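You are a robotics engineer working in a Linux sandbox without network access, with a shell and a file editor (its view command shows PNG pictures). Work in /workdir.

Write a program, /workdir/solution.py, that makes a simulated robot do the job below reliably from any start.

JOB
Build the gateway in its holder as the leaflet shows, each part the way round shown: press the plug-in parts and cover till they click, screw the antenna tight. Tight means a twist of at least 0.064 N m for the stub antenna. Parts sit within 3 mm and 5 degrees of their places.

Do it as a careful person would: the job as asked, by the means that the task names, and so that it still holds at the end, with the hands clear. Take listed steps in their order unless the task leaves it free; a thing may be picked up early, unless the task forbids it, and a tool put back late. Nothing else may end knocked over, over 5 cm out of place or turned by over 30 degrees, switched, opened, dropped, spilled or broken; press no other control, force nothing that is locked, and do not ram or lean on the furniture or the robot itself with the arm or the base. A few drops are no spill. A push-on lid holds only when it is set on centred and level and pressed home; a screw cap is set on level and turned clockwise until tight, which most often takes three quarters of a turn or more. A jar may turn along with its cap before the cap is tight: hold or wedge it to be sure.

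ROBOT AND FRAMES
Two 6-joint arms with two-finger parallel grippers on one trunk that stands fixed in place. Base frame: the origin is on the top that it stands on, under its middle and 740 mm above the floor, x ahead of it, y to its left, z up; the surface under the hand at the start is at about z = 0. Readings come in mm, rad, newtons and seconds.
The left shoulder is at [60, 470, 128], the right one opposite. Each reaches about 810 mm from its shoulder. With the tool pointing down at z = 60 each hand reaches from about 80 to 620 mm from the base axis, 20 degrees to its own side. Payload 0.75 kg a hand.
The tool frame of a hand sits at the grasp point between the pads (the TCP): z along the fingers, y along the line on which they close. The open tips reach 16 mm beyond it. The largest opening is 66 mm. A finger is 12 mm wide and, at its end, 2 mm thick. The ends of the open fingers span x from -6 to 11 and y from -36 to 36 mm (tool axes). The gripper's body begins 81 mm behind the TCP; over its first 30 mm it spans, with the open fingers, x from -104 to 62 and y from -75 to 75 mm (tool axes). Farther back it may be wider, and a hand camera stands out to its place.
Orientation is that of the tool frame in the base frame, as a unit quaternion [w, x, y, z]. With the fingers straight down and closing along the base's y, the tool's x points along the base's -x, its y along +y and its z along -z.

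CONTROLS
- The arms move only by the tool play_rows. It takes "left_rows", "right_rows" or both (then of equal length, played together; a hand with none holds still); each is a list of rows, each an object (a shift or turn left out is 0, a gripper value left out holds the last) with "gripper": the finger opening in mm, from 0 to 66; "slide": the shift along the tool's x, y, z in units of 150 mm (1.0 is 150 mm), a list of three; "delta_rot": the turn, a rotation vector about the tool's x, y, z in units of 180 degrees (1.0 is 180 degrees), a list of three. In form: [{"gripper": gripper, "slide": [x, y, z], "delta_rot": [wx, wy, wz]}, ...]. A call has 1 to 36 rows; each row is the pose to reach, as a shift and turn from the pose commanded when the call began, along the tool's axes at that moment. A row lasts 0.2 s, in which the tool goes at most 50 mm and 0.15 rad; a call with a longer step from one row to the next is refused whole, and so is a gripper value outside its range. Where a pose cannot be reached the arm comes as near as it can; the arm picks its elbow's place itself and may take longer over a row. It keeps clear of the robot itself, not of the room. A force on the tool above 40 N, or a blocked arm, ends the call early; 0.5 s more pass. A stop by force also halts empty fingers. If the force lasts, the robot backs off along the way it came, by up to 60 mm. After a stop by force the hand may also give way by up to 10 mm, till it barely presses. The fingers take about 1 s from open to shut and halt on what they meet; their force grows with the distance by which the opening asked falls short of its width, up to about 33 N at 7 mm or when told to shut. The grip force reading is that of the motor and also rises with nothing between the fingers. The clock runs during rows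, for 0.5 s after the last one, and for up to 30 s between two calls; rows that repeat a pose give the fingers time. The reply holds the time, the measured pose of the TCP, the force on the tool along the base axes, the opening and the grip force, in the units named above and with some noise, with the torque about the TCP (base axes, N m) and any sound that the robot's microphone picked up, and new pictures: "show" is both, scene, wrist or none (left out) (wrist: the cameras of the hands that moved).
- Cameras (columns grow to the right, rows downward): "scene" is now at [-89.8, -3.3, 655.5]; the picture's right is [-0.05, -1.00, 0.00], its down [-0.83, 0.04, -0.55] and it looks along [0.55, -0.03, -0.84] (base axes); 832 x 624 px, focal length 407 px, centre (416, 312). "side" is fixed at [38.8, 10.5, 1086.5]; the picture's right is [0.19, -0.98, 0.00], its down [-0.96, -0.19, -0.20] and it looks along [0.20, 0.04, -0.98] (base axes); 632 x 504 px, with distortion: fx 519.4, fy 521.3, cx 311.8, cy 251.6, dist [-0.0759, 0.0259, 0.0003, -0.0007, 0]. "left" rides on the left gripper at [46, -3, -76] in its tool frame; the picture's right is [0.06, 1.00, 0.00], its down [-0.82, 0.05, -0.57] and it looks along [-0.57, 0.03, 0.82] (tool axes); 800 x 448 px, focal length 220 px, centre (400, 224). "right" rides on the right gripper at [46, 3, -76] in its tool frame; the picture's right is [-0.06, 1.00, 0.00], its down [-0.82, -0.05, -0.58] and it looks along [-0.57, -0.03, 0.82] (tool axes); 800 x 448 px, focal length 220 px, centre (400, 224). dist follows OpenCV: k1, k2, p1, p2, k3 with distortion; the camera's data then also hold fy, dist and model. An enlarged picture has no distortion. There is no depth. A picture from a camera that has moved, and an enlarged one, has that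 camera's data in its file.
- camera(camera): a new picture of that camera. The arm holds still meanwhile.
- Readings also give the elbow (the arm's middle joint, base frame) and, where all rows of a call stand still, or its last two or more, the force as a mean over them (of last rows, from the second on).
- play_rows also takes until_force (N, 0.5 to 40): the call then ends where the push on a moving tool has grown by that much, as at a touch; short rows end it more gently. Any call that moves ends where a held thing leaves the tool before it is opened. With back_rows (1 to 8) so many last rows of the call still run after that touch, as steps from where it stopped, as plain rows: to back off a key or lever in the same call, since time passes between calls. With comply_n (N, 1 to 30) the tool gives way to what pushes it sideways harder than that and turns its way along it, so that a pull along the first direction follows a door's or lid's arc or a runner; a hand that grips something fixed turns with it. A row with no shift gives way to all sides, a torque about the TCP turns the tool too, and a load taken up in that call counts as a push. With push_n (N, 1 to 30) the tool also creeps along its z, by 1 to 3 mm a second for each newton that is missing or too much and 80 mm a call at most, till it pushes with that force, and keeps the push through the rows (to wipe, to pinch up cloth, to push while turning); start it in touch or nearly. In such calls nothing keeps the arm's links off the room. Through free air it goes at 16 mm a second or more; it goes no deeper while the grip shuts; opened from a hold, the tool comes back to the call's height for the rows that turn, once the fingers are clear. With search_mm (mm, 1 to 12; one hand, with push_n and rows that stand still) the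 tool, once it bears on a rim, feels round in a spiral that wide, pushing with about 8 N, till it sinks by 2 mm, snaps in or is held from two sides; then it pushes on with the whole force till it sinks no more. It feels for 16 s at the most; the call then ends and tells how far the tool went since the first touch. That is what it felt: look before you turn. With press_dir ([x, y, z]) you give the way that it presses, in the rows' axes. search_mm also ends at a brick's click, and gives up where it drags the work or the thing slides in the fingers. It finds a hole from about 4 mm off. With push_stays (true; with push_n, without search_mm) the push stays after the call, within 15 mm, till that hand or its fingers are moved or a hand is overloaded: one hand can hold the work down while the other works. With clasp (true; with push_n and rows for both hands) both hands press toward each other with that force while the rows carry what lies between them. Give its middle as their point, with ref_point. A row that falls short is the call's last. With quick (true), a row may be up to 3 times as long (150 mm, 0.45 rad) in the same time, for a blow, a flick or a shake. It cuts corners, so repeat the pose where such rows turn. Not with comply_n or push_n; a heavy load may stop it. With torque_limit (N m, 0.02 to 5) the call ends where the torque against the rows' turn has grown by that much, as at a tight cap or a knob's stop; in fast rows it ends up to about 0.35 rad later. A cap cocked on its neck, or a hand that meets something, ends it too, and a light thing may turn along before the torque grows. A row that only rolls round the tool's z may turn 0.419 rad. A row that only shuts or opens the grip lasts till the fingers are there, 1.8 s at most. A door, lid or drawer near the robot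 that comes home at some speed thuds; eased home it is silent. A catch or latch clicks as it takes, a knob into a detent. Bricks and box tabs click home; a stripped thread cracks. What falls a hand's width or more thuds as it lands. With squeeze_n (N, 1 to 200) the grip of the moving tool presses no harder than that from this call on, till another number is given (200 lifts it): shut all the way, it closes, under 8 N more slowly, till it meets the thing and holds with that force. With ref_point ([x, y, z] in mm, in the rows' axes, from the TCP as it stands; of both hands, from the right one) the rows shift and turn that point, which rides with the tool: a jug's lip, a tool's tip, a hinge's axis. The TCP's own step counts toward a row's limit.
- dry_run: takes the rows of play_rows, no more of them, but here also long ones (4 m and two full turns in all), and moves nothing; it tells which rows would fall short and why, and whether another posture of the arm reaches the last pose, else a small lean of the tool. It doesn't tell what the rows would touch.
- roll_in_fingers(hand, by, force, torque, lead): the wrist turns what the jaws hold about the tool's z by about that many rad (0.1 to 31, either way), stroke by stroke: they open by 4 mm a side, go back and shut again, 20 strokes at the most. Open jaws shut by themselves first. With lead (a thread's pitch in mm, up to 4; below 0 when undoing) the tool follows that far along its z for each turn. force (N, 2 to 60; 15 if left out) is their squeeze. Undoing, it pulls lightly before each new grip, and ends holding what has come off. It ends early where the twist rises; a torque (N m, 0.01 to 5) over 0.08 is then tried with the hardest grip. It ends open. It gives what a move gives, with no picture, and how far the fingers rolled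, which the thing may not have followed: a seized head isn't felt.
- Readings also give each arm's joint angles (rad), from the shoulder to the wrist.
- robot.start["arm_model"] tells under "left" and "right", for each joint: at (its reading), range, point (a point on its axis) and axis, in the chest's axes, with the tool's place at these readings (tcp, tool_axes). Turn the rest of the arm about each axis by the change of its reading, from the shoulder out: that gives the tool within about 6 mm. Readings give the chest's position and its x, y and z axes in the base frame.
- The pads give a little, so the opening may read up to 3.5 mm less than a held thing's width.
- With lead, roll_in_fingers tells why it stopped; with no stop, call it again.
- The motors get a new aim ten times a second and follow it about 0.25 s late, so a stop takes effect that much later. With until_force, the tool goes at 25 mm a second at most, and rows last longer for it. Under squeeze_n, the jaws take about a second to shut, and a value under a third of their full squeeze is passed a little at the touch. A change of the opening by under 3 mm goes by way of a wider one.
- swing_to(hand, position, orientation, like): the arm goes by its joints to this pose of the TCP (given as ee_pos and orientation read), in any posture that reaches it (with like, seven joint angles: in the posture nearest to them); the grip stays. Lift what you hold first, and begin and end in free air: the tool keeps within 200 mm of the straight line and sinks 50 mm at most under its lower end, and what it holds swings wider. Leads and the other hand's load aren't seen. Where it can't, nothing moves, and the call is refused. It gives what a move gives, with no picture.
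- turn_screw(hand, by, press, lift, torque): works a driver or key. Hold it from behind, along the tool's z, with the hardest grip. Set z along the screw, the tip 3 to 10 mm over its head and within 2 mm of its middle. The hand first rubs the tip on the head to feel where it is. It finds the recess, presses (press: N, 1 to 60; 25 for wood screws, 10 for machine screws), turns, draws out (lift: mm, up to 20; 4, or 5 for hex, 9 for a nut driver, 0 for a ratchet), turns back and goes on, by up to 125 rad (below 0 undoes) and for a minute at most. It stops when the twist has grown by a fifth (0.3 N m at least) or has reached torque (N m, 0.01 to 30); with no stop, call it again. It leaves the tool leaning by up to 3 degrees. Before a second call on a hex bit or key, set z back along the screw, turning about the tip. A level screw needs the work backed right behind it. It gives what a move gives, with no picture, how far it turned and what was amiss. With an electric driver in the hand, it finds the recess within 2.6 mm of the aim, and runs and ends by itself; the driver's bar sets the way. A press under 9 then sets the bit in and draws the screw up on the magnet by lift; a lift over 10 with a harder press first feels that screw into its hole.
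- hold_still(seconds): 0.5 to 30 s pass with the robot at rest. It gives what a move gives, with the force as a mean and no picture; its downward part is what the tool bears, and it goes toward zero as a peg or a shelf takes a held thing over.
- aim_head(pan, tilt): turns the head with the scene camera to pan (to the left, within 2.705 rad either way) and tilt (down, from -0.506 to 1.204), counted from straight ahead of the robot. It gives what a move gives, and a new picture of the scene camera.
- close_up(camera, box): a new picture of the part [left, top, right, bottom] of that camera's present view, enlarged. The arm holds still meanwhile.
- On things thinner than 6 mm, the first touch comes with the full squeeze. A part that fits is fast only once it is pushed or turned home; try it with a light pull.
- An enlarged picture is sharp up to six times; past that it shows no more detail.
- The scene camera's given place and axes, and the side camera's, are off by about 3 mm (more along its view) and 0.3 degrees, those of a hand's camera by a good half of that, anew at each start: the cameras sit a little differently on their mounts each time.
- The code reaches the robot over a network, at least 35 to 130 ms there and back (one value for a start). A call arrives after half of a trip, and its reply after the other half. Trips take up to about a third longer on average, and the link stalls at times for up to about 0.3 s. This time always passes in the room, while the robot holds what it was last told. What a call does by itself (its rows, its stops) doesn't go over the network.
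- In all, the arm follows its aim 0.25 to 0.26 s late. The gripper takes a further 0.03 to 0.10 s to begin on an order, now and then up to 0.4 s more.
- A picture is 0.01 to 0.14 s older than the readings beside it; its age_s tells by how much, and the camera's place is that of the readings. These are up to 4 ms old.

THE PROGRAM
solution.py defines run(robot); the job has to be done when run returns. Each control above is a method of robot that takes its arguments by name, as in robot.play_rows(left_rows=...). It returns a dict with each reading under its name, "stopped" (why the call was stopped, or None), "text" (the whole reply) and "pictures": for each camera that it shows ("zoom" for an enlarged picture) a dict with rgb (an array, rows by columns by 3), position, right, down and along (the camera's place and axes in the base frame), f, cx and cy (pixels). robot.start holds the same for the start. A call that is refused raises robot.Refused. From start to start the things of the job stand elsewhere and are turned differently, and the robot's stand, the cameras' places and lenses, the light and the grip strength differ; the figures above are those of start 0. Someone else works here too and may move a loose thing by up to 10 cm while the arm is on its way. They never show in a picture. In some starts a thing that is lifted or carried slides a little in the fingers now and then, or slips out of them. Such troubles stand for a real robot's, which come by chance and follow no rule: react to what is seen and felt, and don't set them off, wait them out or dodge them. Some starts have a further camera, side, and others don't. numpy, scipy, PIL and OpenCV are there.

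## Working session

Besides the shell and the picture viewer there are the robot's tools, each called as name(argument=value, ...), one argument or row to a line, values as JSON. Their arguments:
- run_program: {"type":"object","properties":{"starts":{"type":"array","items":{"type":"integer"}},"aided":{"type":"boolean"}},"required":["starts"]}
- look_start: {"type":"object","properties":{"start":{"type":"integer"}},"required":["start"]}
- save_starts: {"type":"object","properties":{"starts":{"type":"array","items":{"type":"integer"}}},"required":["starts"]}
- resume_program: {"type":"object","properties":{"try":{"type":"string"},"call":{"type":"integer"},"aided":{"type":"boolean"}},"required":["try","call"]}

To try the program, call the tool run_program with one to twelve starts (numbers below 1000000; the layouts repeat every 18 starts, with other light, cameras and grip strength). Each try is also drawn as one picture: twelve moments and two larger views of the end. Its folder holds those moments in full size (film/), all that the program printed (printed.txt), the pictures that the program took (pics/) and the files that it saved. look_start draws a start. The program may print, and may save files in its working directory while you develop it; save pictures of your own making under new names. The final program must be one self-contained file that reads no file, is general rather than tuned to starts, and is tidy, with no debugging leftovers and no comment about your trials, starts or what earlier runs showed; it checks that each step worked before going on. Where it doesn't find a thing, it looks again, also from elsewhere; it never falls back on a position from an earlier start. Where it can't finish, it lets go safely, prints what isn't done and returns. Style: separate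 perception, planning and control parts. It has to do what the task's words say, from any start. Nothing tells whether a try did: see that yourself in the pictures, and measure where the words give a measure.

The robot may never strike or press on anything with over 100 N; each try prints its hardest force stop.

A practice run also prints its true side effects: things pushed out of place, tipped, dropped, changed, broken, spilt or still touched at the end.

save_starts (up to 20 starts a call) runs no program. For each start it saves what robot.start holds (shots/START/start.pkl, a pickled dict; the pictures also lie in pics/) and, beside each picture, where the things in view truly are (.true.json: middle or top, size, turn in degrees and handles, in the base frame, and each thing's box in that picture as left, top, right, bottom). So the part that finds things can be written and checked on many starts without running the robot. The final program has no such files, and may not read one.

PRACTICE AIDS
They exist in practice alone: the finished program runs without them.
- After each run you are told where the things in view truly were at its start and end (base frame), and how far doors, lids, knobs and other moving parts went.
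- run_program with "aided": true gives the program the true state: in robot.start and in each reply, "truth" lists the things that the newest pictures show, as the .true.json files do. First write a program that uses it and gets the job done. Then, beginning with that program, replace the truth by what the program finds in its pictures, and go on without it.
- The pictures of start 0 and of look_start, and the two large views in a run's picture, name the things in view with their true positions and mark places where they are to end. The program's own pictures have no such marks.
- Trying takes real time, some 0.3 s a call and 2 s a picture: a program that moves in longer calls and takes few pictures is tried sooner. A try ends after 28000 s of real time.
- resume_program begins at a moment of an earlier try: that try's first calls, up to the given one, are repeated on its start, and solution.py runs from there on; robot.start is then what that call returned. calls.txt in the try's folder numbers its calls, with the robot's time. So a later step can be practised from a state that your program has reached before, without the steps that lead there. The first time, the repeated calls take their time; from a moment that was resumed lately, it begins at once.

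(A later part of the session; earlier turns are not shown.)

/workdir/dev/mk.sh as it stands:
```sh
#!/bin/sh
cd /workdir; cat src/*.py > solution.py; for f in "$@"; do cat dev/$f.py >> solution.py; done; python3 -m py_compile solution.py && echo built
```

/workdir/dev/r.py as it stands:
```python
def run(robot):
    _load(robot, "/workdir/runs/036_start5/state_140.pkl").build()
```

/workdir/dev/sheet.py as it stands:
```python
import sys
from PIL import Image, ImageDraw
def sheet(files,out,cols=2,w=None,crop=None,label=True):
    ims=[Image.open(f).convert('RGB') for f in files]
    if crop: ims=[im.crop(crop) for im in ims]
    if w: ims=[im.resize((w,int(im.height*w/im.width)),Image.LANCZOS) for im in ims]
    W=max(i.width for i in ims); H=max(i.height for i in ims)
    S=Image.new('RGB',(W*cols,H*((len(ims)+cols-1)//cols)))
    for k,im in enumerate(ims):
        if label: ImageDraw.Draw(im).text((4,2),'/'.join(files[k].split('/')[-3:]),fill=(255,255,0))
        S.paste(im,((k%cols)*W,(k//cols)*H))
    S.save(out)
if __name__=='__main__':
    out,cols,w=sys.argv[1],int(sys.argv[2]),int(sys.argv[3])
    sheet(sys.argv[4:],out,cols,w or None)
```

```bash
cd /workdir; cat src/h_arm.py
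```

```text
# ======================================================================================
# Control
# ======================================================================================


class Setback(Exception):
    """A step did not work out; the job goes on from a safe state."""


def eased(start, end, shares):
    return [start + (end - start) * share for share in shares]


def row(slide, rotation, gap=None):
    fingers = {} if gap is None else {"gripper": float(np.clip(gap, 0, 66))}
    return {"slide": (slide / 150).tolist(), "delta_rot": (rotation / math.pi).tolist(), **fingers}


class Arm:
    """One arm with soft joints.

    Its readings differ from what the cameras show by small joint offsets and a shift of its base, which the hand's
    camera measures. Each joint also trails its command by an amount that depends on the way it last moved.
    """

    RUN_UP = 0.008
    STIFFNESS = np.array([70, 235, 220, 77, 45, 11]) * 1000.0
    USUAL_ERRORS = np.array([0.02, 0.015, 0.015, 0.025, 0.04, 0.05, 4, 4, 0.5])

    def __init__(self, robot, side):
        self.robot, self.side = robot, side
        chest = pose(np.array(robot.start["chest axes"], float).T, robot.start["chest position"])
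        self.chain = Chain(robot.start["arm_model"][side], chest)
        self.offsets, self.base_shift, self.calibrated = np.zeros(6), np.zeros(3), False
        self.trims, self.clicked = np.zeros((2, 6)), False
        self.note(robot.start)
        self.command, self.goal, self.in_step = self.joints, self.joints, False

    def note(self, reply):
        w, x, y, z = reply[self.side + "_orientation"]
        self.reading = pose(Rotation.from_quat([x, y, z, w]).as_matrix(), reply[self.side + "_ee_pos"])
        self.joints = self.chain.joints_for(self.reading)
        self.gap, self.force = float(reply[self.side + "_finger_gap"]), np.array(reply[self.side + "_wrist_force"])
        sounds = " ".join(line for line in reply.get("text", "").splitlines() if line.startswith("heard"))
        self.reply, self.clicked = reply, self.clicked or "snap" in sounds or "click" in sounds

    def tool_at(self, joints):
        """The true pose of the tool at some joint readings."""
        return shift(*self.base_shift) @ self.chain.tool_at(joints + self.offsets)

    @property
    def tool(self):
        return self.tool_at(self.joints)

    def aim(self, tool):
        """The joint readings at which the tool truly has this pose."""
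        return self.chain.joints_for(shift(*-self.base_shift) @ tool) - self.offsets

    def reaches(self, joints):
        within = np.all((joints > Chain.LOW - Chain.RESERVE) & (joints < Chain.HIGH + Chain.RESERVE))
        return bool(within and joints[2] + self.offsets[2] > 0.1)

    def calibrate(self, tool):
        """Takes this for the tool's present true pose, and explains it by the least errors."""
        causes = np.c_[self.chain.jacobian(self.joints), np.eye(6)[:, :3]] * self.USUAL_ERRORS
        self.base_shift = (np.linalg.pinv(causes) @ difference(tool, self.reading) * self.USUAL_ERRORS)[6:]
        self.offsets = (self.aim(tool) + self.offsets - self.joints + math.pi) % (2 * math.pi) - math.pi
        self.calibrated = True

    def lead(self, joints, sense=0):
        """How far the command must lie beyond joints that arrive in the given senses; 0 pushes neither way."""
        radius = np.linalg.norm((self.chain.tool_at(joints)[:3, 3] - self.chain.shoulder)[:2])
        sag = np.array([0, -0.04 * radius, -10.5, 0, 0, 0]) / 1000
        friction = np.array([4.5, 0.027 * radius, 7.5, 2.5, 2.5, 4.5]) / 1000
        return sag + sense * friction + (self.trims[0] * (1 - sense) + self.trims[1] * (1 + sense)) / 2

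    def is_refused(self, path, last):
        """Asks the robot whether it would fall short of any of the last joints of a path, to keep clear of its body.

        The other arm does not count, since it is parked before this one moves.
        """
        origin, rows, vector = inverse(self.chain.tool_at(self.command)), [], np.zeros(3)
        for joints in path:
            step = origin @ self.chain.tool_at(joints)
            short = turn_vector(step)
            vector = min(short, short - 2 * math.pi * unit(short), key=lambda option: np.linalg.norm(option - vector))
            rows.append(row(step[:3, 3], vector))
        answer = self.robot.dry_run(**{self.side + "_rows": rows})["text"]
        failing = re.search(r"fall short: row (?:\d+, )*(\d+)", answer)
        return failing is not None and int(failing.group(1)) > len(rows) - last and "other arm" not in answer

    def play(self, commands, gap=None, **options):
        """Sends joint commands as rows, with more rows between those that lie too far apart."""
        longest, widest = (130, 0.42) if options.get("quick") else (45, 0.14)
        rows, last = [], self.command
        for command in commands:
            distance, angle = apart(self.chain.tool_at(last), self.chain.tool_at(command))
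            angle = max(math.radians(angle), np.abs(command - last).max())
            rows += list(np.linspace(last, command, int(max(distance / longest, angle / widest)) + 2)[1:])
            last = command
        for first in range(0, len(rows), 36):
            origin = inverse(self.chain.tool_at(self.command))
            steps = [origin @ self.chain.tool_at(command) for command in rows[first:first + 36]]
            steps = [row(step[:3, 3], turn_vector(step), gap) for step in steps]
            self.note(self.robot.play_rows(**{self.side + "_rows": steps}, **options))
            self.command = rows[first:first + 36][-1]
            if self.reply["stopped"] or "out of reach" in self.reply["text"]:
                self.lose_step()
                raise Setback(f"the {self.side} arm was stopped: {self.reply['stopped'] or 'out of reach'}")

    def lose_step(self):
        """After the robot has moved by itself, its command is only roughly known."""
        self.goal, self.in_step = self.joints, False
        self.command = self.joints + self.lead(self.joints)

    def get_in_step(self):
        """Gives an absolute command, so that the rows' origin is known exactly. The hand must be in free air."""
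        if not self.in_step:
            command = self.joints + self.lead(self.joints)
            place = self.chain.tool_at(command)
            x, y, z, w = Rotation.from_matrix(place[:3, :3]).as_quat()
            self.note(self.robot.swing_to(hand=self.side, position=place[:3, 3].tolist(), orientation=[w, x, y, z],
                                          like=self.reply[self.side + "_joint angles"]))
            self.command, self.goal, self.in_step = command, self.joints, True

    def commands_along(self, path):
        """Commands that take the joints along a path in which each keeps to one sense."""
        change = path[-1] - self.goal
        sense, self.goal = np.sign(change) * (np.abs(change) > 0.001), path[-1]
        return [joints + self.lead(joints, sense) for joints in path]

    def travel(self, waypoints, gap=None, stride=55.0):
        """Goes quickly by way of joint waypoints, starting and ending gently."""
        self.get_in_step()
        corners = np.array([self.goal] + list(waypoints))
        lengths = np.abs(np.diff(corners, axis=0)) * (500, 450, 350, 200, 220, 160)
        marks = np.r_[0, np.cumsum(np.linalg.norm(lengths, axis=1) + 1e-6)]
        shares = np.linspace(0, 1, int(marks[-1] / stride) + 4)[1:]
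        shares = (shares + shares ** 2 * (3 - 2 * shares)) / 2
        path = np.array([np.interp(shares * marks[-1], marks, column) for column in corners.T]).T
        commands = [command for joints in path for command in self.commands_along([joints])]
        self.play(commands + commands[-1:], gap, quick=True)

    def line(self, tool, stride):
        """Joints along the straight line from the last goal toward a pose, as far as the arm reaches."""
        start, path = self.tool_at(self.goal), [self.goal]
        step = difference(tool, start)
        count = int(max(np.linalg.norm(step[:3]) / stride, np.linalg.norm(step[3:]) / 0.1)) + 1
        for share in np.linspace(0, 1, count + 1)[1:]:
            joints = self.aim(nudged(start, step * share))
            if np.abs(joints - path[-1]).max() > 0.6 or not self.reaches(joints):
                break
            path.append(joints)
        return path[1:] or path

    def glide(self, tool, gap=None, stride=12.0):
        commands = self.commands_along(self.line(tool, stride))
        self.play(commands[:-1] + eased(([self.command] + commands)[-2], commands[-1], (0.6, 0.88, 1)), gap)

    def settle(self, tool, onward, tolerance, gap=None):
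        """Comes to rest exactly at a pose, each time by the same short run-up in the sense in which it is to go on."""
        goal, path = self.aim(tool), self.line(tool, 12)
        if np.abs(path[-1] - goal).max() > 0.01:
            raise Setback(f"the {self.side} arm cannot reach that far")
        sense = np.where(self.aim(shift(*onward) @ tool) > goal - 0.0005, 1, -1)
        command = goal + self.lead(goal, sense)
        swing = self.lead(goal, sense) - self.lead(goal, -sense) + sense * self.RUN_UP
        rows = self.commands_along(path)[:-1]
        for attempt in range(10):
            self.play(rows + [command - swing * share for share in (1, 1, 0.5, 0)], gap)
            command, rows = command + np.clip(goal - self.joints, -0.008, 0.008) / (attempt + 1.3), []
            if self.miss(tool) < tolerance * (1 + 0.02 * attempt ** 2):
                break
        side = (sense > 0).astype(int), np.arange(6)
        self.trims[side] = np.clip(self.trims[side] + 0.7 * (command - goal - self.lead(goal, sense)), -0.012, 0.012)
        self.goal = goal

    def miss(self, tool):
        """How far the fingertips are from where this pose has them; their height counts less."""
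        step = difference(self.tool @ shift(*FINGERTIP), tool @ shift(*FINGERTIP))
        return float(np.linalg.norm(step * (1, 1, 0.4, 20, 20, 20)))

    def set_gap(self, gap):
        """Moves the fingers once the arm has stopped pushing, since their motion would shake it onward."""
        self.relax()
        self.play([self.command], gap)

    def relax(self):
        """Stops pushing on whatever the hand touches."""
        self.goal = self.joints
        self.play(eased(self.command, self.joints + self.lead(self.joints), (0.5, 1)))

    def descend(self, tool, beyond=2.0):
        """Goes down in short steps to a pose, and on beyond it, till the hand is borne or something clicks."""
        height, least = self.tool[2, 3] - tool[2, 3], math.inf
        while height > -beyond and not self.clicked:
            before, height = self.tool[2, 3], max(height - 3, -beyond)
            self.glide(shift(z=height) @ tool, stride=3)
            least = min(least, self.force[2])
            stuck = before - self.tool[2, 3] < 1.2 and self.tool[2, 3] - tool[2, 3] > height + 3.5
            if stuck or self.force[2] > min(least + 9, 20):
                return

    def load(self, point, force):
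        """How far to wind the joints up to push a point of the tool's frame straight down.

        A mere lower aim would also push sideways, since the joints differ in stiffness.
        """
        return -force * self.chain.jacobian(self.joints, point)[2] / self.STIFFNESS

    def bear(self, tool, point, force, radius=0.0):
        """Bears down with the hand at its present height over a pose. With a radius, it rubs twice round that pose."""
        over = shift(z=self.tool[2, 3] - tool[2, 3]) @ tool
        angles = np.linspace(0, 4 * math.pi, 17 if radius else 0)
        radii = radius * np.minimum(1, np.minimum(angles / (2 * math.pi) + 0.5, 4 * math.pi - angles))
        commands = [command for a, r in zip(angles, radii)
                    for command in self.commands_along([self.aim(shift(r * math.cos(a), r * math.sin(a)) @ over)])]
        self.goal = self.aim(shift(z=4) @ over)
        commands = np.array(commands + self.commands_along([self.aim(over)])) + self.load(point, force)
        self.play(eased(self.command, commands[0], (0.5,)) + list(commands))

    def centre(self, tool, point, force, tries=6):
        """Bears down lightly and leans the hand harder and harder toward a pose, till it has slid over it."""
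        beyond = np.zeros(3)
        for _ in range(tries):
            error = (apply(tool, point) - apply(self.tool, point)) * (1, 1, 0)
            if self.clicked or np.linalg.norm(error) < 0.7:
                return
            beyond = unit(error) * (max(beyond @ unit(error), 0) + min(np.linalg.norm(error), 1.5))
            self.goal = self.joints
            target = self.aim(shift(*(beyond + UP * (self.tool[2, 3] - tool[2, 3]))) @ tool)
            self.play(eased(self.command, self.commands_along([target])[0] + self.load(point, force), (0.5, 1)))

    def roll(self, angle, gap=None, **options):
        """Turns the wrist's last joint alone to an angle."""
        step = np.r_[np.zeros(5), angle - self.goal[5]]
        self.goal = self.goal + step
        self.play([self.command + step], gap, **options)

    def twist(self, angle):
        """Turns on to an angle in short steps, and gives the mean torque that the wrist reports about its axis."""
        torques = []
        for step in np.linspace(self.goal[5], angle, 7)[1:]:
            self.roll(step)
            torques.append(-np.dot(self.reply[self.side + "_torque"], self.tool[:3, 2]))
        return float(np.mean(torques))

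    def screw(self, opening, torque):
        """Turns what stands between the open fingers clockwise till it bears this torque. Tells whether it does.

        Each stroke runs the thread down with a light squeeze and ends with a firm one, under which the pads slip
        well before the thread can strip. The wrist's own friction is measured with open fingers.
        """
        self.roll(-2.6, quick=True)
        self.roll(-2.4)
        friction = self.twist(-1.8)
        try:
            for _ in range(8):
                self.play([self.command], 0, squeeze_n=11)
                self.roll(2.0)
                self.play([self.command] * 3, 0, squeeze_n=32)
                borne = self.twist(2.6) - friction
                self.set_gap(opening)
                if borne > torque:
                    return True
                self.roll(-2.4, quick=True)
            return False
        finally:
            self.play([self.command], opening, squeeze_n=200)
```

run_program(
  starts=[2016,2017,2018,2019],
  aided=false,
)

```text
start 2016: the program ran to its end; ended at 652 s after 517 calls; force stops 0; side effects: none; picture: runs/049_start2016/film.png
truly, at the start (base frame, mm): main board middle [116.0, 268.0, 16.0], turned -177.0 degrees; radio module middle [247.0, -271.0, 13.0], turned 177.0 degrees; input module middle [424.0, -56.0, 7.0], turned -85.0 degrees; relay middle [458.0, -233.0, 8.0], turned 176.0 degrees; relay middle [411.0, 48.0, 8.0], turned 66.0 degrees; backup cell middle [413.0, 101.0, 7.0], turned 47.0 degrees; gateway cover middle [366.0, 261.0, 19.0], turned 9.0 degrees; signal terminal middle [449.0, -4.0, 13.0], turned -156.0 degrees; power terminal middle [150.0, -278.0, 13.0], turned 110.0 degrees; stub antenna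 middle [371.0, -360.0, 35.0], turned -92.0 degrees; gateway housing middle [279.0, 0.0, 16.0], turned -90.0 degrees; kitting mat middle [299.0, -282.0, 8.0], turned -92.0 degrees; gateway leaflet middle [613.0, 55.0, 133.0], turned -96.0 degrees
truly, at the end (base frame, mm): main board middle [280.0, 0.0, 33.0], turned -91.0 degrees; radio module middle [277.0, 47.0, 27.0], turned -91.0 degrees; input module middle [276.0, -47.0, 27.0], turned -91.0 degrees; relay middle [309.0, -28.0, 28.0], turned -91.0 degrees; relay middle [309.0, 8.0, 28.0], turned 89.0 degrees; backup cell middle [309.0, 45.0, 27.0], turned -91.0 degrees; gateway cover middle [280.0, 0.0, 35.0], turned -90.0 degrees; signal terminal middle [249.0, 41.0, 33.0], turned -91.0 degrees; power terminal middle [249.0, -29.0, 33.0], turned -91.0 degrees; stub antenna middle [311.0, -61.0, 70.0], turned 42.0 degrees; kitting mat middle [299.0, -282.0, 8.0], turned -92.0 degrees
The gateway is built.

start 2017: the program ran to its end; ended at 785 s after 810 calls; force stops 0; side effects: none; picture: runs/049_start2017/film.png
truly, at the start (base frame, mm): main board middle [253.0, 252.0, 16.0], turned -46.0 degrees; radio module middle [488.0, -164.0, 7.0], turned -19.0 degrees; input module middle [238.0, -202.0, 13.0], turned -117.0 degrees; relay middle [162.0, 34.0, 8.0], turned 155.0 degrees; relay middle [244.0, -317.0, 14.0], turned 58.0 degrees; backup cell middle [502.0, -55.0, 7.0], turned -173.0 degrees; gateway cover middle [486.0, 351.0, 19.0], turned -8.0 degrees; signal terminal middle [464.0, -54.0, 13.0], turned 103.0 degrees; power terminal middle [80.0, -210.0, 13.0], turned 112.0 degrees; stub antenna middle [410.0, -299.0, 35.0], turned -91.0 degrees; gateway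 housing middle [329.0, 50.0, 16.0], turned -90.0 degrees; kitting mat middle [337.0, -223.0, 8.0], turned -91.0 degrees; gateway leaflet middle [659.0, 42.0, 133.0], turned -98.0 degrees
truly, at the end (base frame, mm): main board middle [330.0, 50.0, 33.0], turned -91.0 degrees; radio module middle [327.0, 97.0, 27.0], turned -90.0 degrees; input module middle [326.0, 3.0, 27.0], turned -91.0 degrees; relay middle [359.0, 22.0, 28.0], turned 90.0 degrees; relay middle [359.0, 58.0, 28.0], turned -90.0 degrees; backup cell middle [360.0, 95.0, 28.0], turned -91.0 degrees; gateway cover middle [330.0, 50.0, 35.0], turned -90.0 degrees; signal terminal middle [299.0, 91.0, 33.0], turned 90.0 degrees; power terminal middle [299.0, 21.0, 33.0], turned -90.0 degrees; stub antenna middle [362.0, -11.0, 70.0], turned 6.0 degrees; kitting mat middle [337.0, -223.0, 8.0], turned -91.0 degrees
The gateway is built.

start 2018: the program ran to its end; ended at 633 s after 501 calls; force stops 0; side effects: none; picture: runs/049_start2018/film.png
truly, at the start (base frame, mm): main board middle [230.0, 179.0, 16.0], turned -73.0 degrees; radio module middle [423.0, -220.0, 13.0], turned -112.0 degrees; input module middle [267.0, -354.0, 13.0], turned -44.0 degrees; relay middle [338.0, -528.0, 8.0], turned -120.0 degrees; relay middle [125.0, -217.0, 8.0], turned 97.0 degrees; backup cell middle [250.0, -223.0, 13.0], turned -21.0 degrees; gateway cover middle [431.0, 197.0, 19.0], turned -95.0 degrees; signal terminal middle [410.0, -57.0, 13.0], turned -22.0 degrees; power terminal middle [330.0, -474.0, 13.0], turned -93.0 degrees; stub antenna middle [428.0, -370.0, 35.0], turned -79.0 degrees; kitting mat middle [341.0, -310.0, 8.0], turned -79.0 degrees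; gateway housing middle [279.0, -50.0, 16.0], turned -90.0 degrees
truly, at the end (base frame, mm): main board middle [281.0, -49.0, 33.0], turned -90.0 degrees; radio module middle [277.0, -2.0, 27.0], turned -90.0 degrees; input module middle [277.0, -96.0, 27.0], turned -90.0 degrees; relay middle [310.0, -41.0, 28.0], turned -90.0 degrees; relay middle [310.0, -77.0, 28.0], turned 90.0 degrees; backup cell middle [310.0, -5.0, 27.0], turned -90.0 degrees; gateway cover middle [280.0, -50.0, 35.0], turned -90.0 degrees; signal terminal middle [250.0, -9.0, 33.0], turned -91.0 degrees; power terminal middle [250.0, -79.0, 33.0], turned 90.0 degrees; stub antenna middle [312.0, -110.0, 70.0], turned 5.0 degrees; kitting mat middle [341.0, -310.0, 8.0], turned -79.0 degrees
Setback with the main board: it is not where it was
The gateway is built.

start 2019: the program ran to its end; ended at 672 s after 590 calls; force stops 0; side effects: none; picture: runs/049_start2019/film.png
truly, at the start (base frame, mm): main board middle [168.0, 165.0, 16.0], turned 122.0 degrees; radio module middle [453.0, -238.0, 11.0], turned -73.0 degrees; input module middle [186.0, -44.0, 7.0], turned -178.0 degrees; relay middle [237.0, -19.0, 8.0], turned -68.0 degrees; relay middle [188.0, -356.0, 8.0], turned -131.0 degrees; backup cell middle [500.0, -172.0, 7.0], turned -113.0 degrees; gateway cover middle [319.0, 321.0, 19.0], turned -2.0 degrees; signal terminal middle [533.0, -65.0, 13.0], turned -64.0 degrees; power terminal middle [298.0, -114.0, 19.0], turned 151.0 degrees; stub antenna middle [415.0, -295.0, 35.0], turned -90.0 degrees; gateway housing middle [329.0, 50.0, 16.0], turned -90.0 degrees; kitting mat middle [340.0, -220.0, 8.0], turned -90.0 degrees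; gateway leaflet middle [665.0, 38.0, 133.0], turned -89.0 degrees
truly, at the end (base frame, mm): main board middle [330.0, 50.0, 33.0], turned -91.0 degrees; radio module middle [327.0, 97.0, 27.0], turned -90.0 degrees; input module middle [326.0, 3.0, 27.0], turned -90.0 degrees; relay middle [359.0, 22.0, 28.0], turned -91.0 degrees; relay middle [359.0, 58.0, 28.0], turned 90.0 degrees; backup cell middle [360.0, 94.0, 28.0], turned -91.0 degrees; gateway cover middle [330.0, 50.0, 35.0], turned -90.0 degrees; signal terminal middle [299.0, 91.0, 33.0], turned -91.0 degrees; power terminal middle [299.0, 21.0, 33.0], turned -91.0 degrees; stub antenna middle [361.0, -11.0, 70.0], turned 26.0 degrees; kitting mat middle [340.0, -220.0, 8.0], turned -90.0 degrees
Setback with the main board: it is not where it was
The gateway is built.
```

View /workdir/runs/049_start2016/film.png

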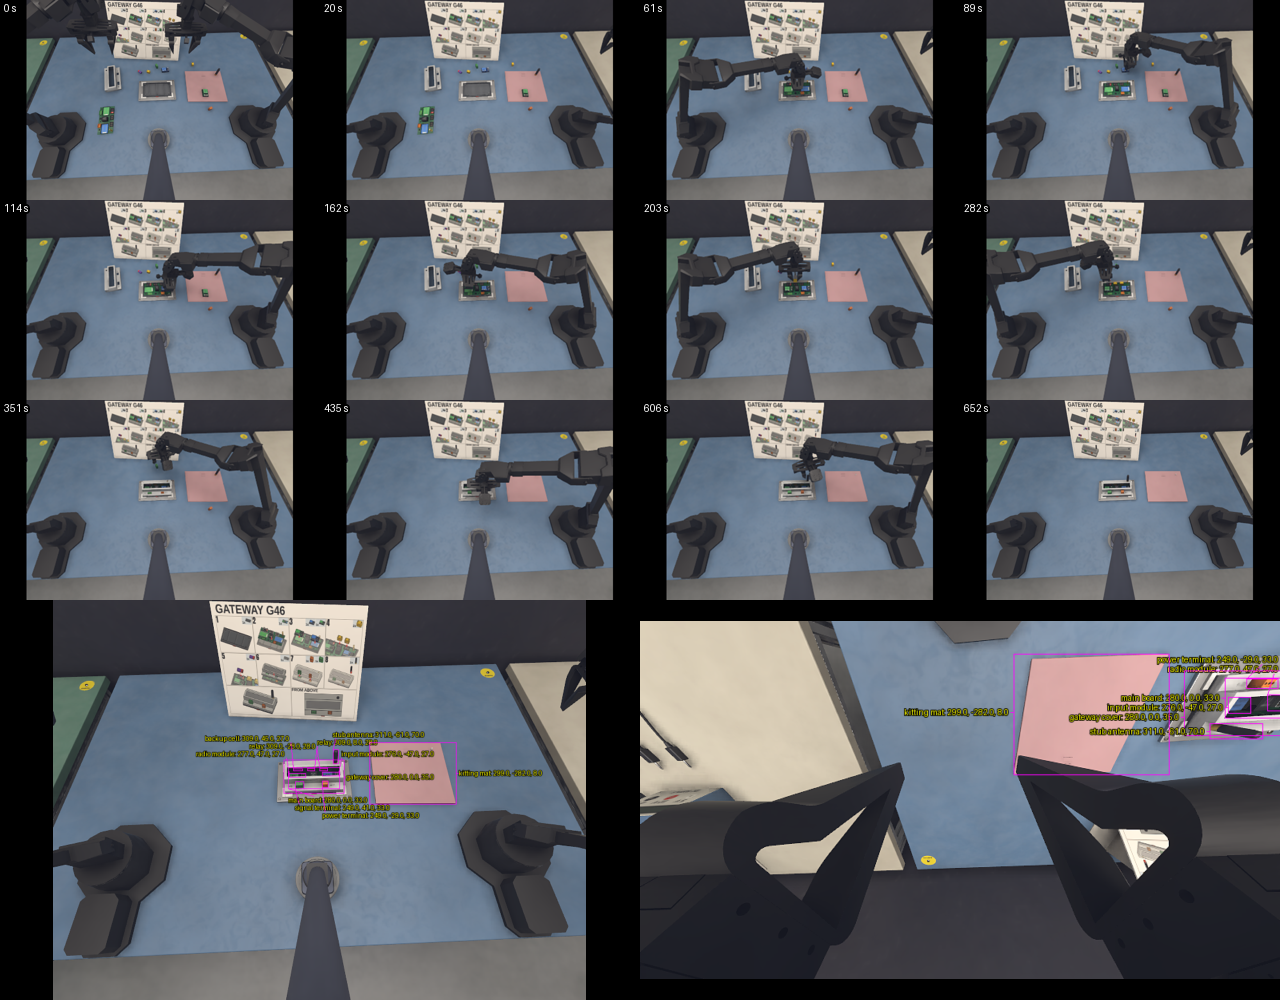

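```bash
cd /workdir; ls runs/049_start2016 runs/049_start2016/film; cp solution.py dev/solution_v1.py; tail -30 runs/049_start2016/calls.txt | cut -c1-250; ls start0/pics
```

```text
runs/049_start2016:
calls.txt
film
film.png
pics
printed.txt
solution.py

runs/049_start2016/film:
00_0s.png
01_20s.png
02_61s.png
03_89s.png
04_114s.png
05_162s.png
06_203s.png
07_282s.png
08_351s.png
09_435s.png
10_606s.png
11_652s.png
488 606.5 s play_rows
489 608.0 s play_rows
490 615.0 s play_rows
491 616.2 s play_rows
492 616.9 s play_rows
493 617.7 s play_rows
494 618.5 s play_rows
495 619.2 s play_rows
496 620.0 s play_rows
497 620.8 s play_rows
498 621.8 s play_rows
499 622.7 s play_rows
500 625.7 s play_rows
501 627.1 s play_rows
502 634.0 s play_rows
503 635.2 s play_rows
504 636.0 s play_rows
505 636.9 s play_rows
506 637.7 s play_rows
507 638.5 s play_rows
508 639.3 s play_rows
509 640.0 s play_rows
510 641.0 s play_rows
511 642.0 s play_rows
512 642.7 s play_rows
513 644.9 s play_rows
514 645.0 s close_up
515 645.9 s close_up
516 647.3 s play_rows
517 651.8 s play_rows
000_left.json
000_left.png
000_right.json
000_right.png
000_scene.json
000_scene.png
000_side.json
000_side.png
```

```bash
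cd /workdir; ls view | head -50; ls runs/002_start7 runs/003_start0 runs/003_start0/pics runs/002_start7/pics | head -80; grep -l -i leaflet dev/x*.py
```

```text
a.png
leaf.png
sheet0.png
sheet1.png
sheet2.png
runs/002_start7:
pics

runs/002_start7/pics:
000_left.json
000_left.png
000_right.json
000_right.png
000_scene.json
000_scene.png
000_side.json
000_side.png

runs/003_start0:
calls.txt
film
film.png
leaf.png
leaf0.png
leaf1.png
leaf2.png
leaf3.png
leaf4.png
leaf5.png
pics
printed.txt
solution.py

runs/003_start0/pics:
000_left.json
000_left.png
000_right.json
000_right.png
000_scene.json
000_scene.png
000_side.json
000_side.png
003_scene.json
003_scene.png
004_zoom.json
004_zoom.png
005_zoom.json
005_zoom.png
006_zoom.json
006_zoom.png
007_zoom.json
007_zoom.png
008_zoom.json
008_zoom.png
009_zoom.json
009_zoom.png
010_zoom.json
010_zoom.png
dev/x11.py
dev/x12.py
```

```bash
cd /workdir; cat dev/probe.py; cat dev/s.sh; cat dev/res.sh; ls runs/049_start2016/pics | wc -l; ls runs/049_start2016/pics | tail -12
```

```text
# ---- development probe (not part of the final program) ----
import time as _time, re
from PIL import Image as _Image
np.set_printoptions(precision=1, suppress=True, linewidth=200)
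_S = dict(n=0, job=None, t0=_time.time())
def _v(a, p=1): return '[' + ' '.join('%.*f' % (p, x) for x in a) + ']'
def _d(step): return _v(step[:3]) + _v(np.degrees(step[3:]))
def _now():
    j = _S['job']; return '%5.1f' % max(a.reply['time_s'] for a in j.arms) if j else ''
def _say(*a): print(_now(), *a, flush=True)
def _over(view, m, T, others, name):
    e = Edges(view, m, T, others, 4); im = np.clip(view.smooth, 0, 255).astype(np.uint8)
    if len(e.points):
        u = view.project(apply(T, e.points)); f, s = e.search(T, 3); r, _ = e.misfit(T, f)
        for a, ss, rr in zip(u, s, r):
            cv2.circle(im, tuple(int(x) for x in np.round((a - .5) * 16)), 12, (0, 255, 255) if ss > .15 and abs(rr) < 1.5 else (255, 0, 255), -1, cv2.LINE_AA, 4)
    j = _S['job']; arm = min(j.arms, key=lambda a: np.linalg.norm(a.tool[:3, 3] - view.pose[:3, 3]))
    _S.setdefault('rec', []).append(dict(n=_S['n'] + 1, name=name, pic=_S['npic'], cam=view.pose, side=arm.side, balance=j.eyes.balance[arm.side], tool=arm.tool, gap=arm.gap, pose=T, prior=_S.pop('prior', None),
        things=[(t.pose, t.fitted) for t in j.things], hold=j.hold and (j.hold.kind.name, j.hold.in_tool), truth=_S['truth'], offsets=arm.offsets, joints=arm.joints))
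    _pickle.dump(_S['rec'], open('rec.pkl', 'wb'))
    _S['n'] += 1; _Image.fromarray(im).save('o%03d_%s.jpg' % (_S['n'], name.replace(' ', '')), quality=88); return 'o%03d' % _S['n']
def _wrap(cls, name):
    def deco(f):
        old = getattr(cls, name); setattr(cls, name, lambda *a, **k: f(old, *a, **k))
    return deco
@_wrap(Job, '__init__')
def _(old, s, robot): old(s, robot); _S['job'] = s
@_wrap(Eyes, 'from_hand')
def _(old, s, *a, **k): r = old(s, *a, **k); _S['view'] = r; return r
@_wrap(Eyes, 'lying')
def _(old, s, arm, thing, things):
    p0 = _S['prior'] = thing.pose; r = old(s, arm, thing, things); v, f = _S['view']
    _say(' lying', _over(v, thing.kind.model, p0 if r is None else r, f, 'lying' + thing.kind.name), 'LOST' if r is None else _v(apply(r, thing.kind.middle) - apply(p0, thing.kind.middle)) + ' turn %.0f lean %.1f low %.1f' % (apart(r, p0)[1], lean(r[:3, 2]), thing.kind.lowest(r))); return r
@_wrap(Eyes, 'held')
def _(old, s, arm, kind, in_tool):
    _S['prior'] = arm.tool @ in_tool; r = old(s, arm, kind, in_tool); v, f = _S['view']
    _say(' held', _over(v, kind.model, r.pose, f, 'held' + kind.name), '%.2f' % r.score, _d(difference(inverse(arm.tool) @ r.pose, in_tool)), 'gap', arm.gap, _true(kind, r.pose)); return r
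@_wrap(Eyes, 'fixed')
def _(old, s, arm, kind, place, load=(), leeway=0):
    _S['prior'] = place; r = old(s, arm, kind, place, load, leeway); v, f = _S['view']
    tip = apply(arm.tool, FINGERTIP); step = difference(r.pose, place); step[:3] = apply(r.pose @ inverse(place), tip) - tip
    _say(' fixed', _over(v, kind.model, r.pose, f + list(load), 'fixed'), '%.2f n%.0f' % (r.score, r.support), _d(step), 'doubt', _v(r.doubt(), 2)); return r
@_wrap(Arm, 'settle')
def _(old, s, tool, *a, **k):
    n = _S.get('plays', 0); _S['it'] = it = []; q0, c0 = s.joints, s.command; old(s, tool, *a, **k); _S['it'] = None; _say(' settle x%d' % (_S['plays'] - n), _d(difference(s.tool, tool)))
    _S.setdefault('settles', []).append(dict(t=_now(), side=s.side, goal=s.goal, q0=q0, c0=c0, it=it, tol=a[1], J=s.chain.jacobian(s.goal, FINGERTIP), hold=_S['job'].hold is not None)); _pickle.dump(_S['settles'], open('settles.pkl', 'wb'))
@_wrap(Arm, 'play')
def _(old, s, commands, *a, **k):
    _S['plays'] = _S.get('plays', 0) + 1
    r = old(s, commands, *a, **k)
    if _S.get('it') is not None: _S['it'].append((np.array(commands), s.joints))
    return r
@_wrap(Planner, 'plan')
def _(old, s, part, *a, **k):
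    t = _time.process_time(); m = old(s, part, *a, **k)
    _say('plan', part.kind.name, _v(part.pose[:3, 3], 0), None if m is None else '%s w%.0f open%.0f tilt%.0f %s cost %.1f' % (m.arm.side, m.grip.width, m.opening, lean(-m.grip.tool[:3, 2]), 'seat' if m.final else 'STAGE' + _v(m.target[:3, 3], 0), m.cost), '%.1fs' % (_time.process_time() - t)); return m
import pickle as _pickle
class _Spy:
    def __init__(s, robot, start=None, n=0): s._r = robot; s.start = start or robot.start; s.Refused = robot.Refused; _S['calls'] = n; _S['truth'] = s.start.get('truth'); _S['start'] = s.start
    def __getattr__(s, name):
        def f(**k):
            r = getattr(s._r, name)(**k); _S['calls'] += 1
            if r.get('pictures'): _S['truth'] = r.get('truth'); _S['npic'] = _S.get('npic', 0) + 1
            for l in r['text'].split('\n'):
                if not re.match(r'(time_s|left_|right_|chest|head|(left|right) joints allow|truth|stops so far|\[|\{)', l) and l.strip() and name not in ('camera', 'close_up', 'dry_run'): _say('  text:', l[:260])
            return r
        return f
_NAMES = {'cover': 'gateway cover'}
def _true(kind, place):
    """truth of the nearest such thing, against an estimate, both relative to the housing"""
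    j = _S['job']; H = [t for t in _S['start'].get('truth') or [] if t['name'] == 'gateway housing']
    T = [t for t in _S['truth'] or [] if t['name'] == _NAMES.get(kind.name, kind.name)]
    if not T or not H: return ''
    H = shift(H[0]['centre'][0] + 1, H[0]['centre'][1], 0) @ about('z', H[0]['yaw'])
    c = apply(H @ inverse(j.holder.pose) @ place, kind.corners); mid = (c.min(0) + c.max(0)) / 2
    t = min(T, key=lambda t: np.linalg.norm(t['centre'] - mid))
    return 'TRUE-est %s yaw %s tilt %s foot %s' % (_v(t['centre'] - mid), t['yaw'], t['tilt'], t['foot_top_z'][0])
def _save(j):
    st = dict(start=_S['start'], calls=_S['calls'], things=[(t.pose, t.fitted) for t in j.things], snapped=[t.snapped for t in j.things], mounts=j.eyes.mounts, map=j.map,
              arms=[{k: v for k, v in a.__dict__.items() if k not in ('robot', 'chain')} for a in j.arms], working=[a.side for a in j.working])
    st['map'] = j.map.bare; st['start'] = {**st['start'], 'pictures': {n: {**p, 'rgb': p['rgb']} for n, p in st['start']['pictures'].items()}}
    _pickle.dump(st, open('state_%03d.pkl' % _S['calls'], 'wb')); _say('STATE', _S['calls'])
def _load(robot, path):
    st = _pickle.load(open(path, 'rb')); j = Job(_Spy(robot, st['start'], st['calls']))
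    for t, (p, f) in zip(j.things, st['things']): t.pose, t.fitted = p, f
    for t, f in zip(j.things, st['snapped']): t.snapped = f
    for a, d in zip(j.arms, st['arms']): a.__dict__.update(d)
    j.eyes.mounts = st['mounts']; j.working = {a for a in j.arms if a.side in st['working']}
    j.map = ColourMap(View(st['start']['pictures']['scene'])); j.map.bare = st['map']; return j
@_wrap(Job, 'advance')
def _(old, s, part): _save(s); return old(s, part)
_run = run
def run(robot): _run(_Spy(robot))
@_wrap(Job, 'grip')
def _(old, s, part, move):
    r = old(s, part, move); _say(' gripped off by', _v((r.in_tool - inverse(move.grip.tool))[:3, 3]), 'gap', move.arm.gap); return r
def _show(tag):
    j = _S['job']; h = j.hold
    if h: _say(' ' + tag, _d(difference(h.pose, h.move.target)), 'F', _v(h.arm.force), 'click' if h.arm.clicked else '-')
@_wrap(Arm, 'bear')
def _(old, s, tool, point, force, radius=0): old(s, tool, point, force, radius); _show('bear %.0f r%.1f' % (force, radius))
@_wrap(Arm, 'centre')
def _(old, s, *a, **k):
    n = _S['plays']; old(s, *a, **k)
    if _S['plays'] > n: _show('centre x%d' % (_S['plays'] - n))
@_wrap(Arm, 'descend')
def _(old, s, tool, **k): old(s, tool, **k); _say(' descend', _d(difference(s.tool, tool)), 'aim %.1f' % (s.tool_at(s.goal)[2, 3] - tool[2, 3]), 'F', _v(s.force), 'click' if s.clicked else '-')
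@_wrap(Planner, 'allows')
def _(old, s, arm, tool, part):
    r = old(s, arm, tool, part); room = s.room(part)
    if not r: _say(' NOT ALLOWED', is_upright(tool), arm.reaches(arm.aim(tool)), room.clearance(GRIPPER_BULK, tool), room.clearance(finger_bulk(round(arm.gap + 2)), tool, -3.0))
    return r
@_wrap(Job, 'take_bearings')
def _(old, s, arm, *a, **k):
    o = arm.offsets; old(s, arm, *a, **k)
    if arm.offsets is o: _say(' BEARING REJECTED')
@_wrap(Job, 'check')
def _(old, s, arm, part): old(s, arm, part); _say('CHECK', part.kind.name, part.fitted, _true(part.kind, part.pose))
@_wrap(Arm, 'twist')
def _(old, s, a): r = old(s, a); _say(' twist %.3f' % r, 'F', _v(s.force), 'squeeze', s.reply[s.side + '_finger_force'], 'gap', s.gap); return r
@_wrap(Job, 'survey')
def _(old, s, *a):
    old(s, *a); _say('SURVEY', ' | '.join('%s %s' % (t.kind.name[:7], 'MISSING' if t.pose is None else _v(apply(t.pose, t.kind.middle), 0) + (' lean%.0f' % lean(t.pose[:3, 2]) if lean(t.pose[:3, 2]) > 8 else '')) for t in s.things[2:] if not t.fitted))
@_wrap(Eyes, 'again')
def _(old, s, arm, kind, place, others=()):
    _S['prior'] = place; r = old(s, arm, kind, place, others); v, f = _S['view']
    _say(' again', _over(v, kind.model, r.pose, f + list(others), 'again' + kind.name), '%.2f' % r.score, _d(difference(r.pose, place)), _true(kind, r.pose) if r.pose[2, 3] > 14 else ''); return r
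#!/bin/sh
# short log
for d in "$@"; do echo "== $d"; grep -aE "Setback|CHECK .* False|REJECT|NOT ALLOWED|LOST|Traceback|Error|gateway is|Not fitted|STAGE|MISSING| bear |centre|text: [^h]|thud|crack" /workdir/runs/$d/printed.txt | grep -av "in reach\|would fall" | cut -c1-${W:-150}; grep -a twist /workdir/runs/$d/printed.txt | awk '{printf "%s ", $3} END {print ""}'; done
#!/bin/sh
# res.sh RUNDIR CALL : builds a solution that resumes from a saved state
cd /workdir; printf 'def run(robot):\n    _load(robot, "/workdir/runs/%s/state_%03d.pkl").build()\n' $1 $2 > dev/r.py; dev/mk.sh probe r $3
222
464_zoom.json
464_zoom.png
465_zoom.json
465_zoom.png
484_zoom.json
484_zoom.png
485_zoom.json
485_zoom.png
562_zoom.json
562_zoom.png
563_zoom.json
563_zoom.png
```

View /workdir/runs/003_start0/leaf.png

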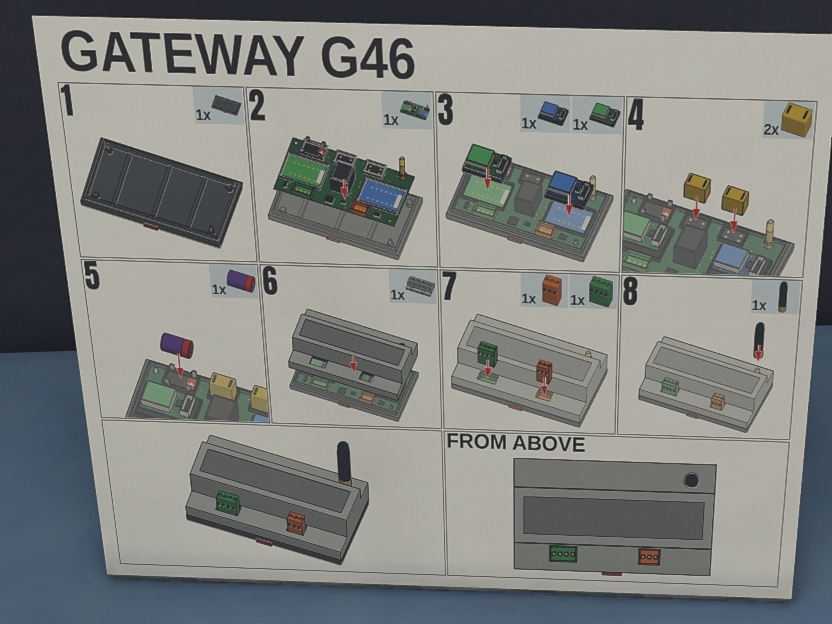

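```bash
cd /workdir; ls runs/049_start2017/pics/*zoom.png | tail -22; python3 dev/sheet.py view/a.png 3 640 $(ls runs/049_start2017/pics/*zoom.png | tail -18 | head -12)
```

```text
runs/049_start2017/pics/665_zoom.png
runs/049_start2017/pics/666_zoom.png
runs/049_start2017/pics/669_zoom.png
runs/049_start2017/pics/670_zoom.png
runs/049_start2017/pics/685_zoom.png
runs/049_start2017/pics/686_zoom.png
runs/049_start2017/pics/698_zoom.png
runs/049_start2017/pics/708_zoom.png
runs/049_start2017/pics/717_zoom.png
runs/049_start2017/pics/721_zoom.png
runs/049_start2017/pics/740_zoom.png
runs/049_start2017/pics/741_zoom.png
runs/049_start2017/pics/743_zoom.png
runs/049_start2017/pics/745_zoom.png
runs/049_start2017/pics/753_zoom.png
runs/049_start2017/pics/754_zoom.png
runs/049_start2017/pics/757_zoom.png
runs/049_start2017/pics/758_zoom.png
runs/049_start2017/pics/781_zoom.png
runs/049_start2017/pics/782_zoom.png
runs/049_start2017/pics/859_zoom.png
runs/049_start2017/pics/860_zoom.png
```

View /workdir/view/a.png

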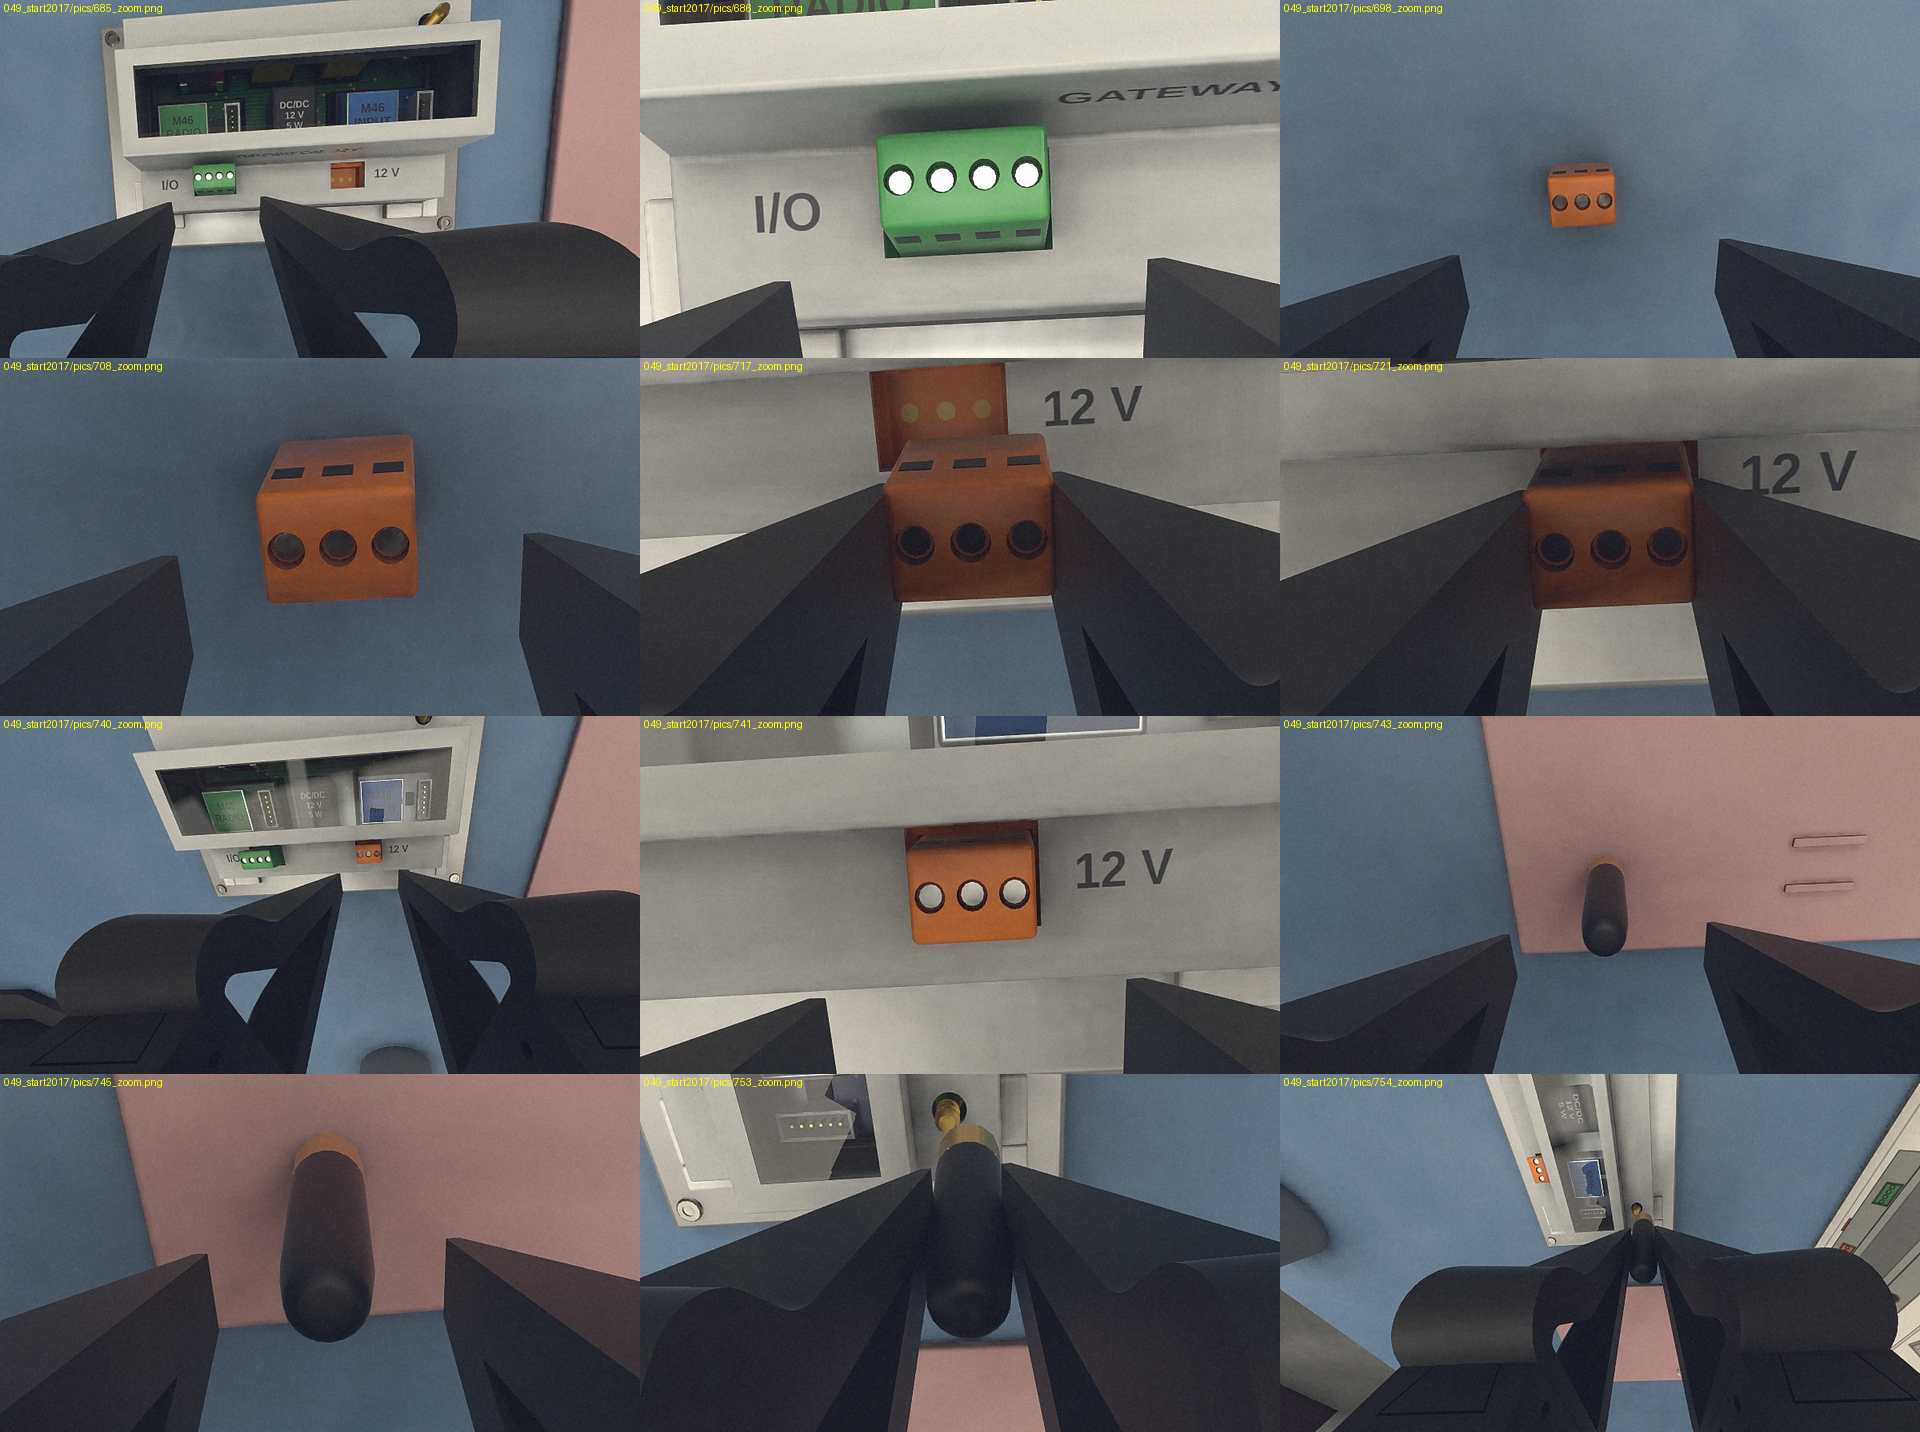

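```bash
cd /workdir; python3 dev/sheet.py view/a.png 4 480 $(ls runs/049_start2016/pics/*zoom.png | tail -24 | head -12) $(ls runs/049_start2019/pics/*zoom.png | tail -24 | head -12)
```

```text
(no output)
```

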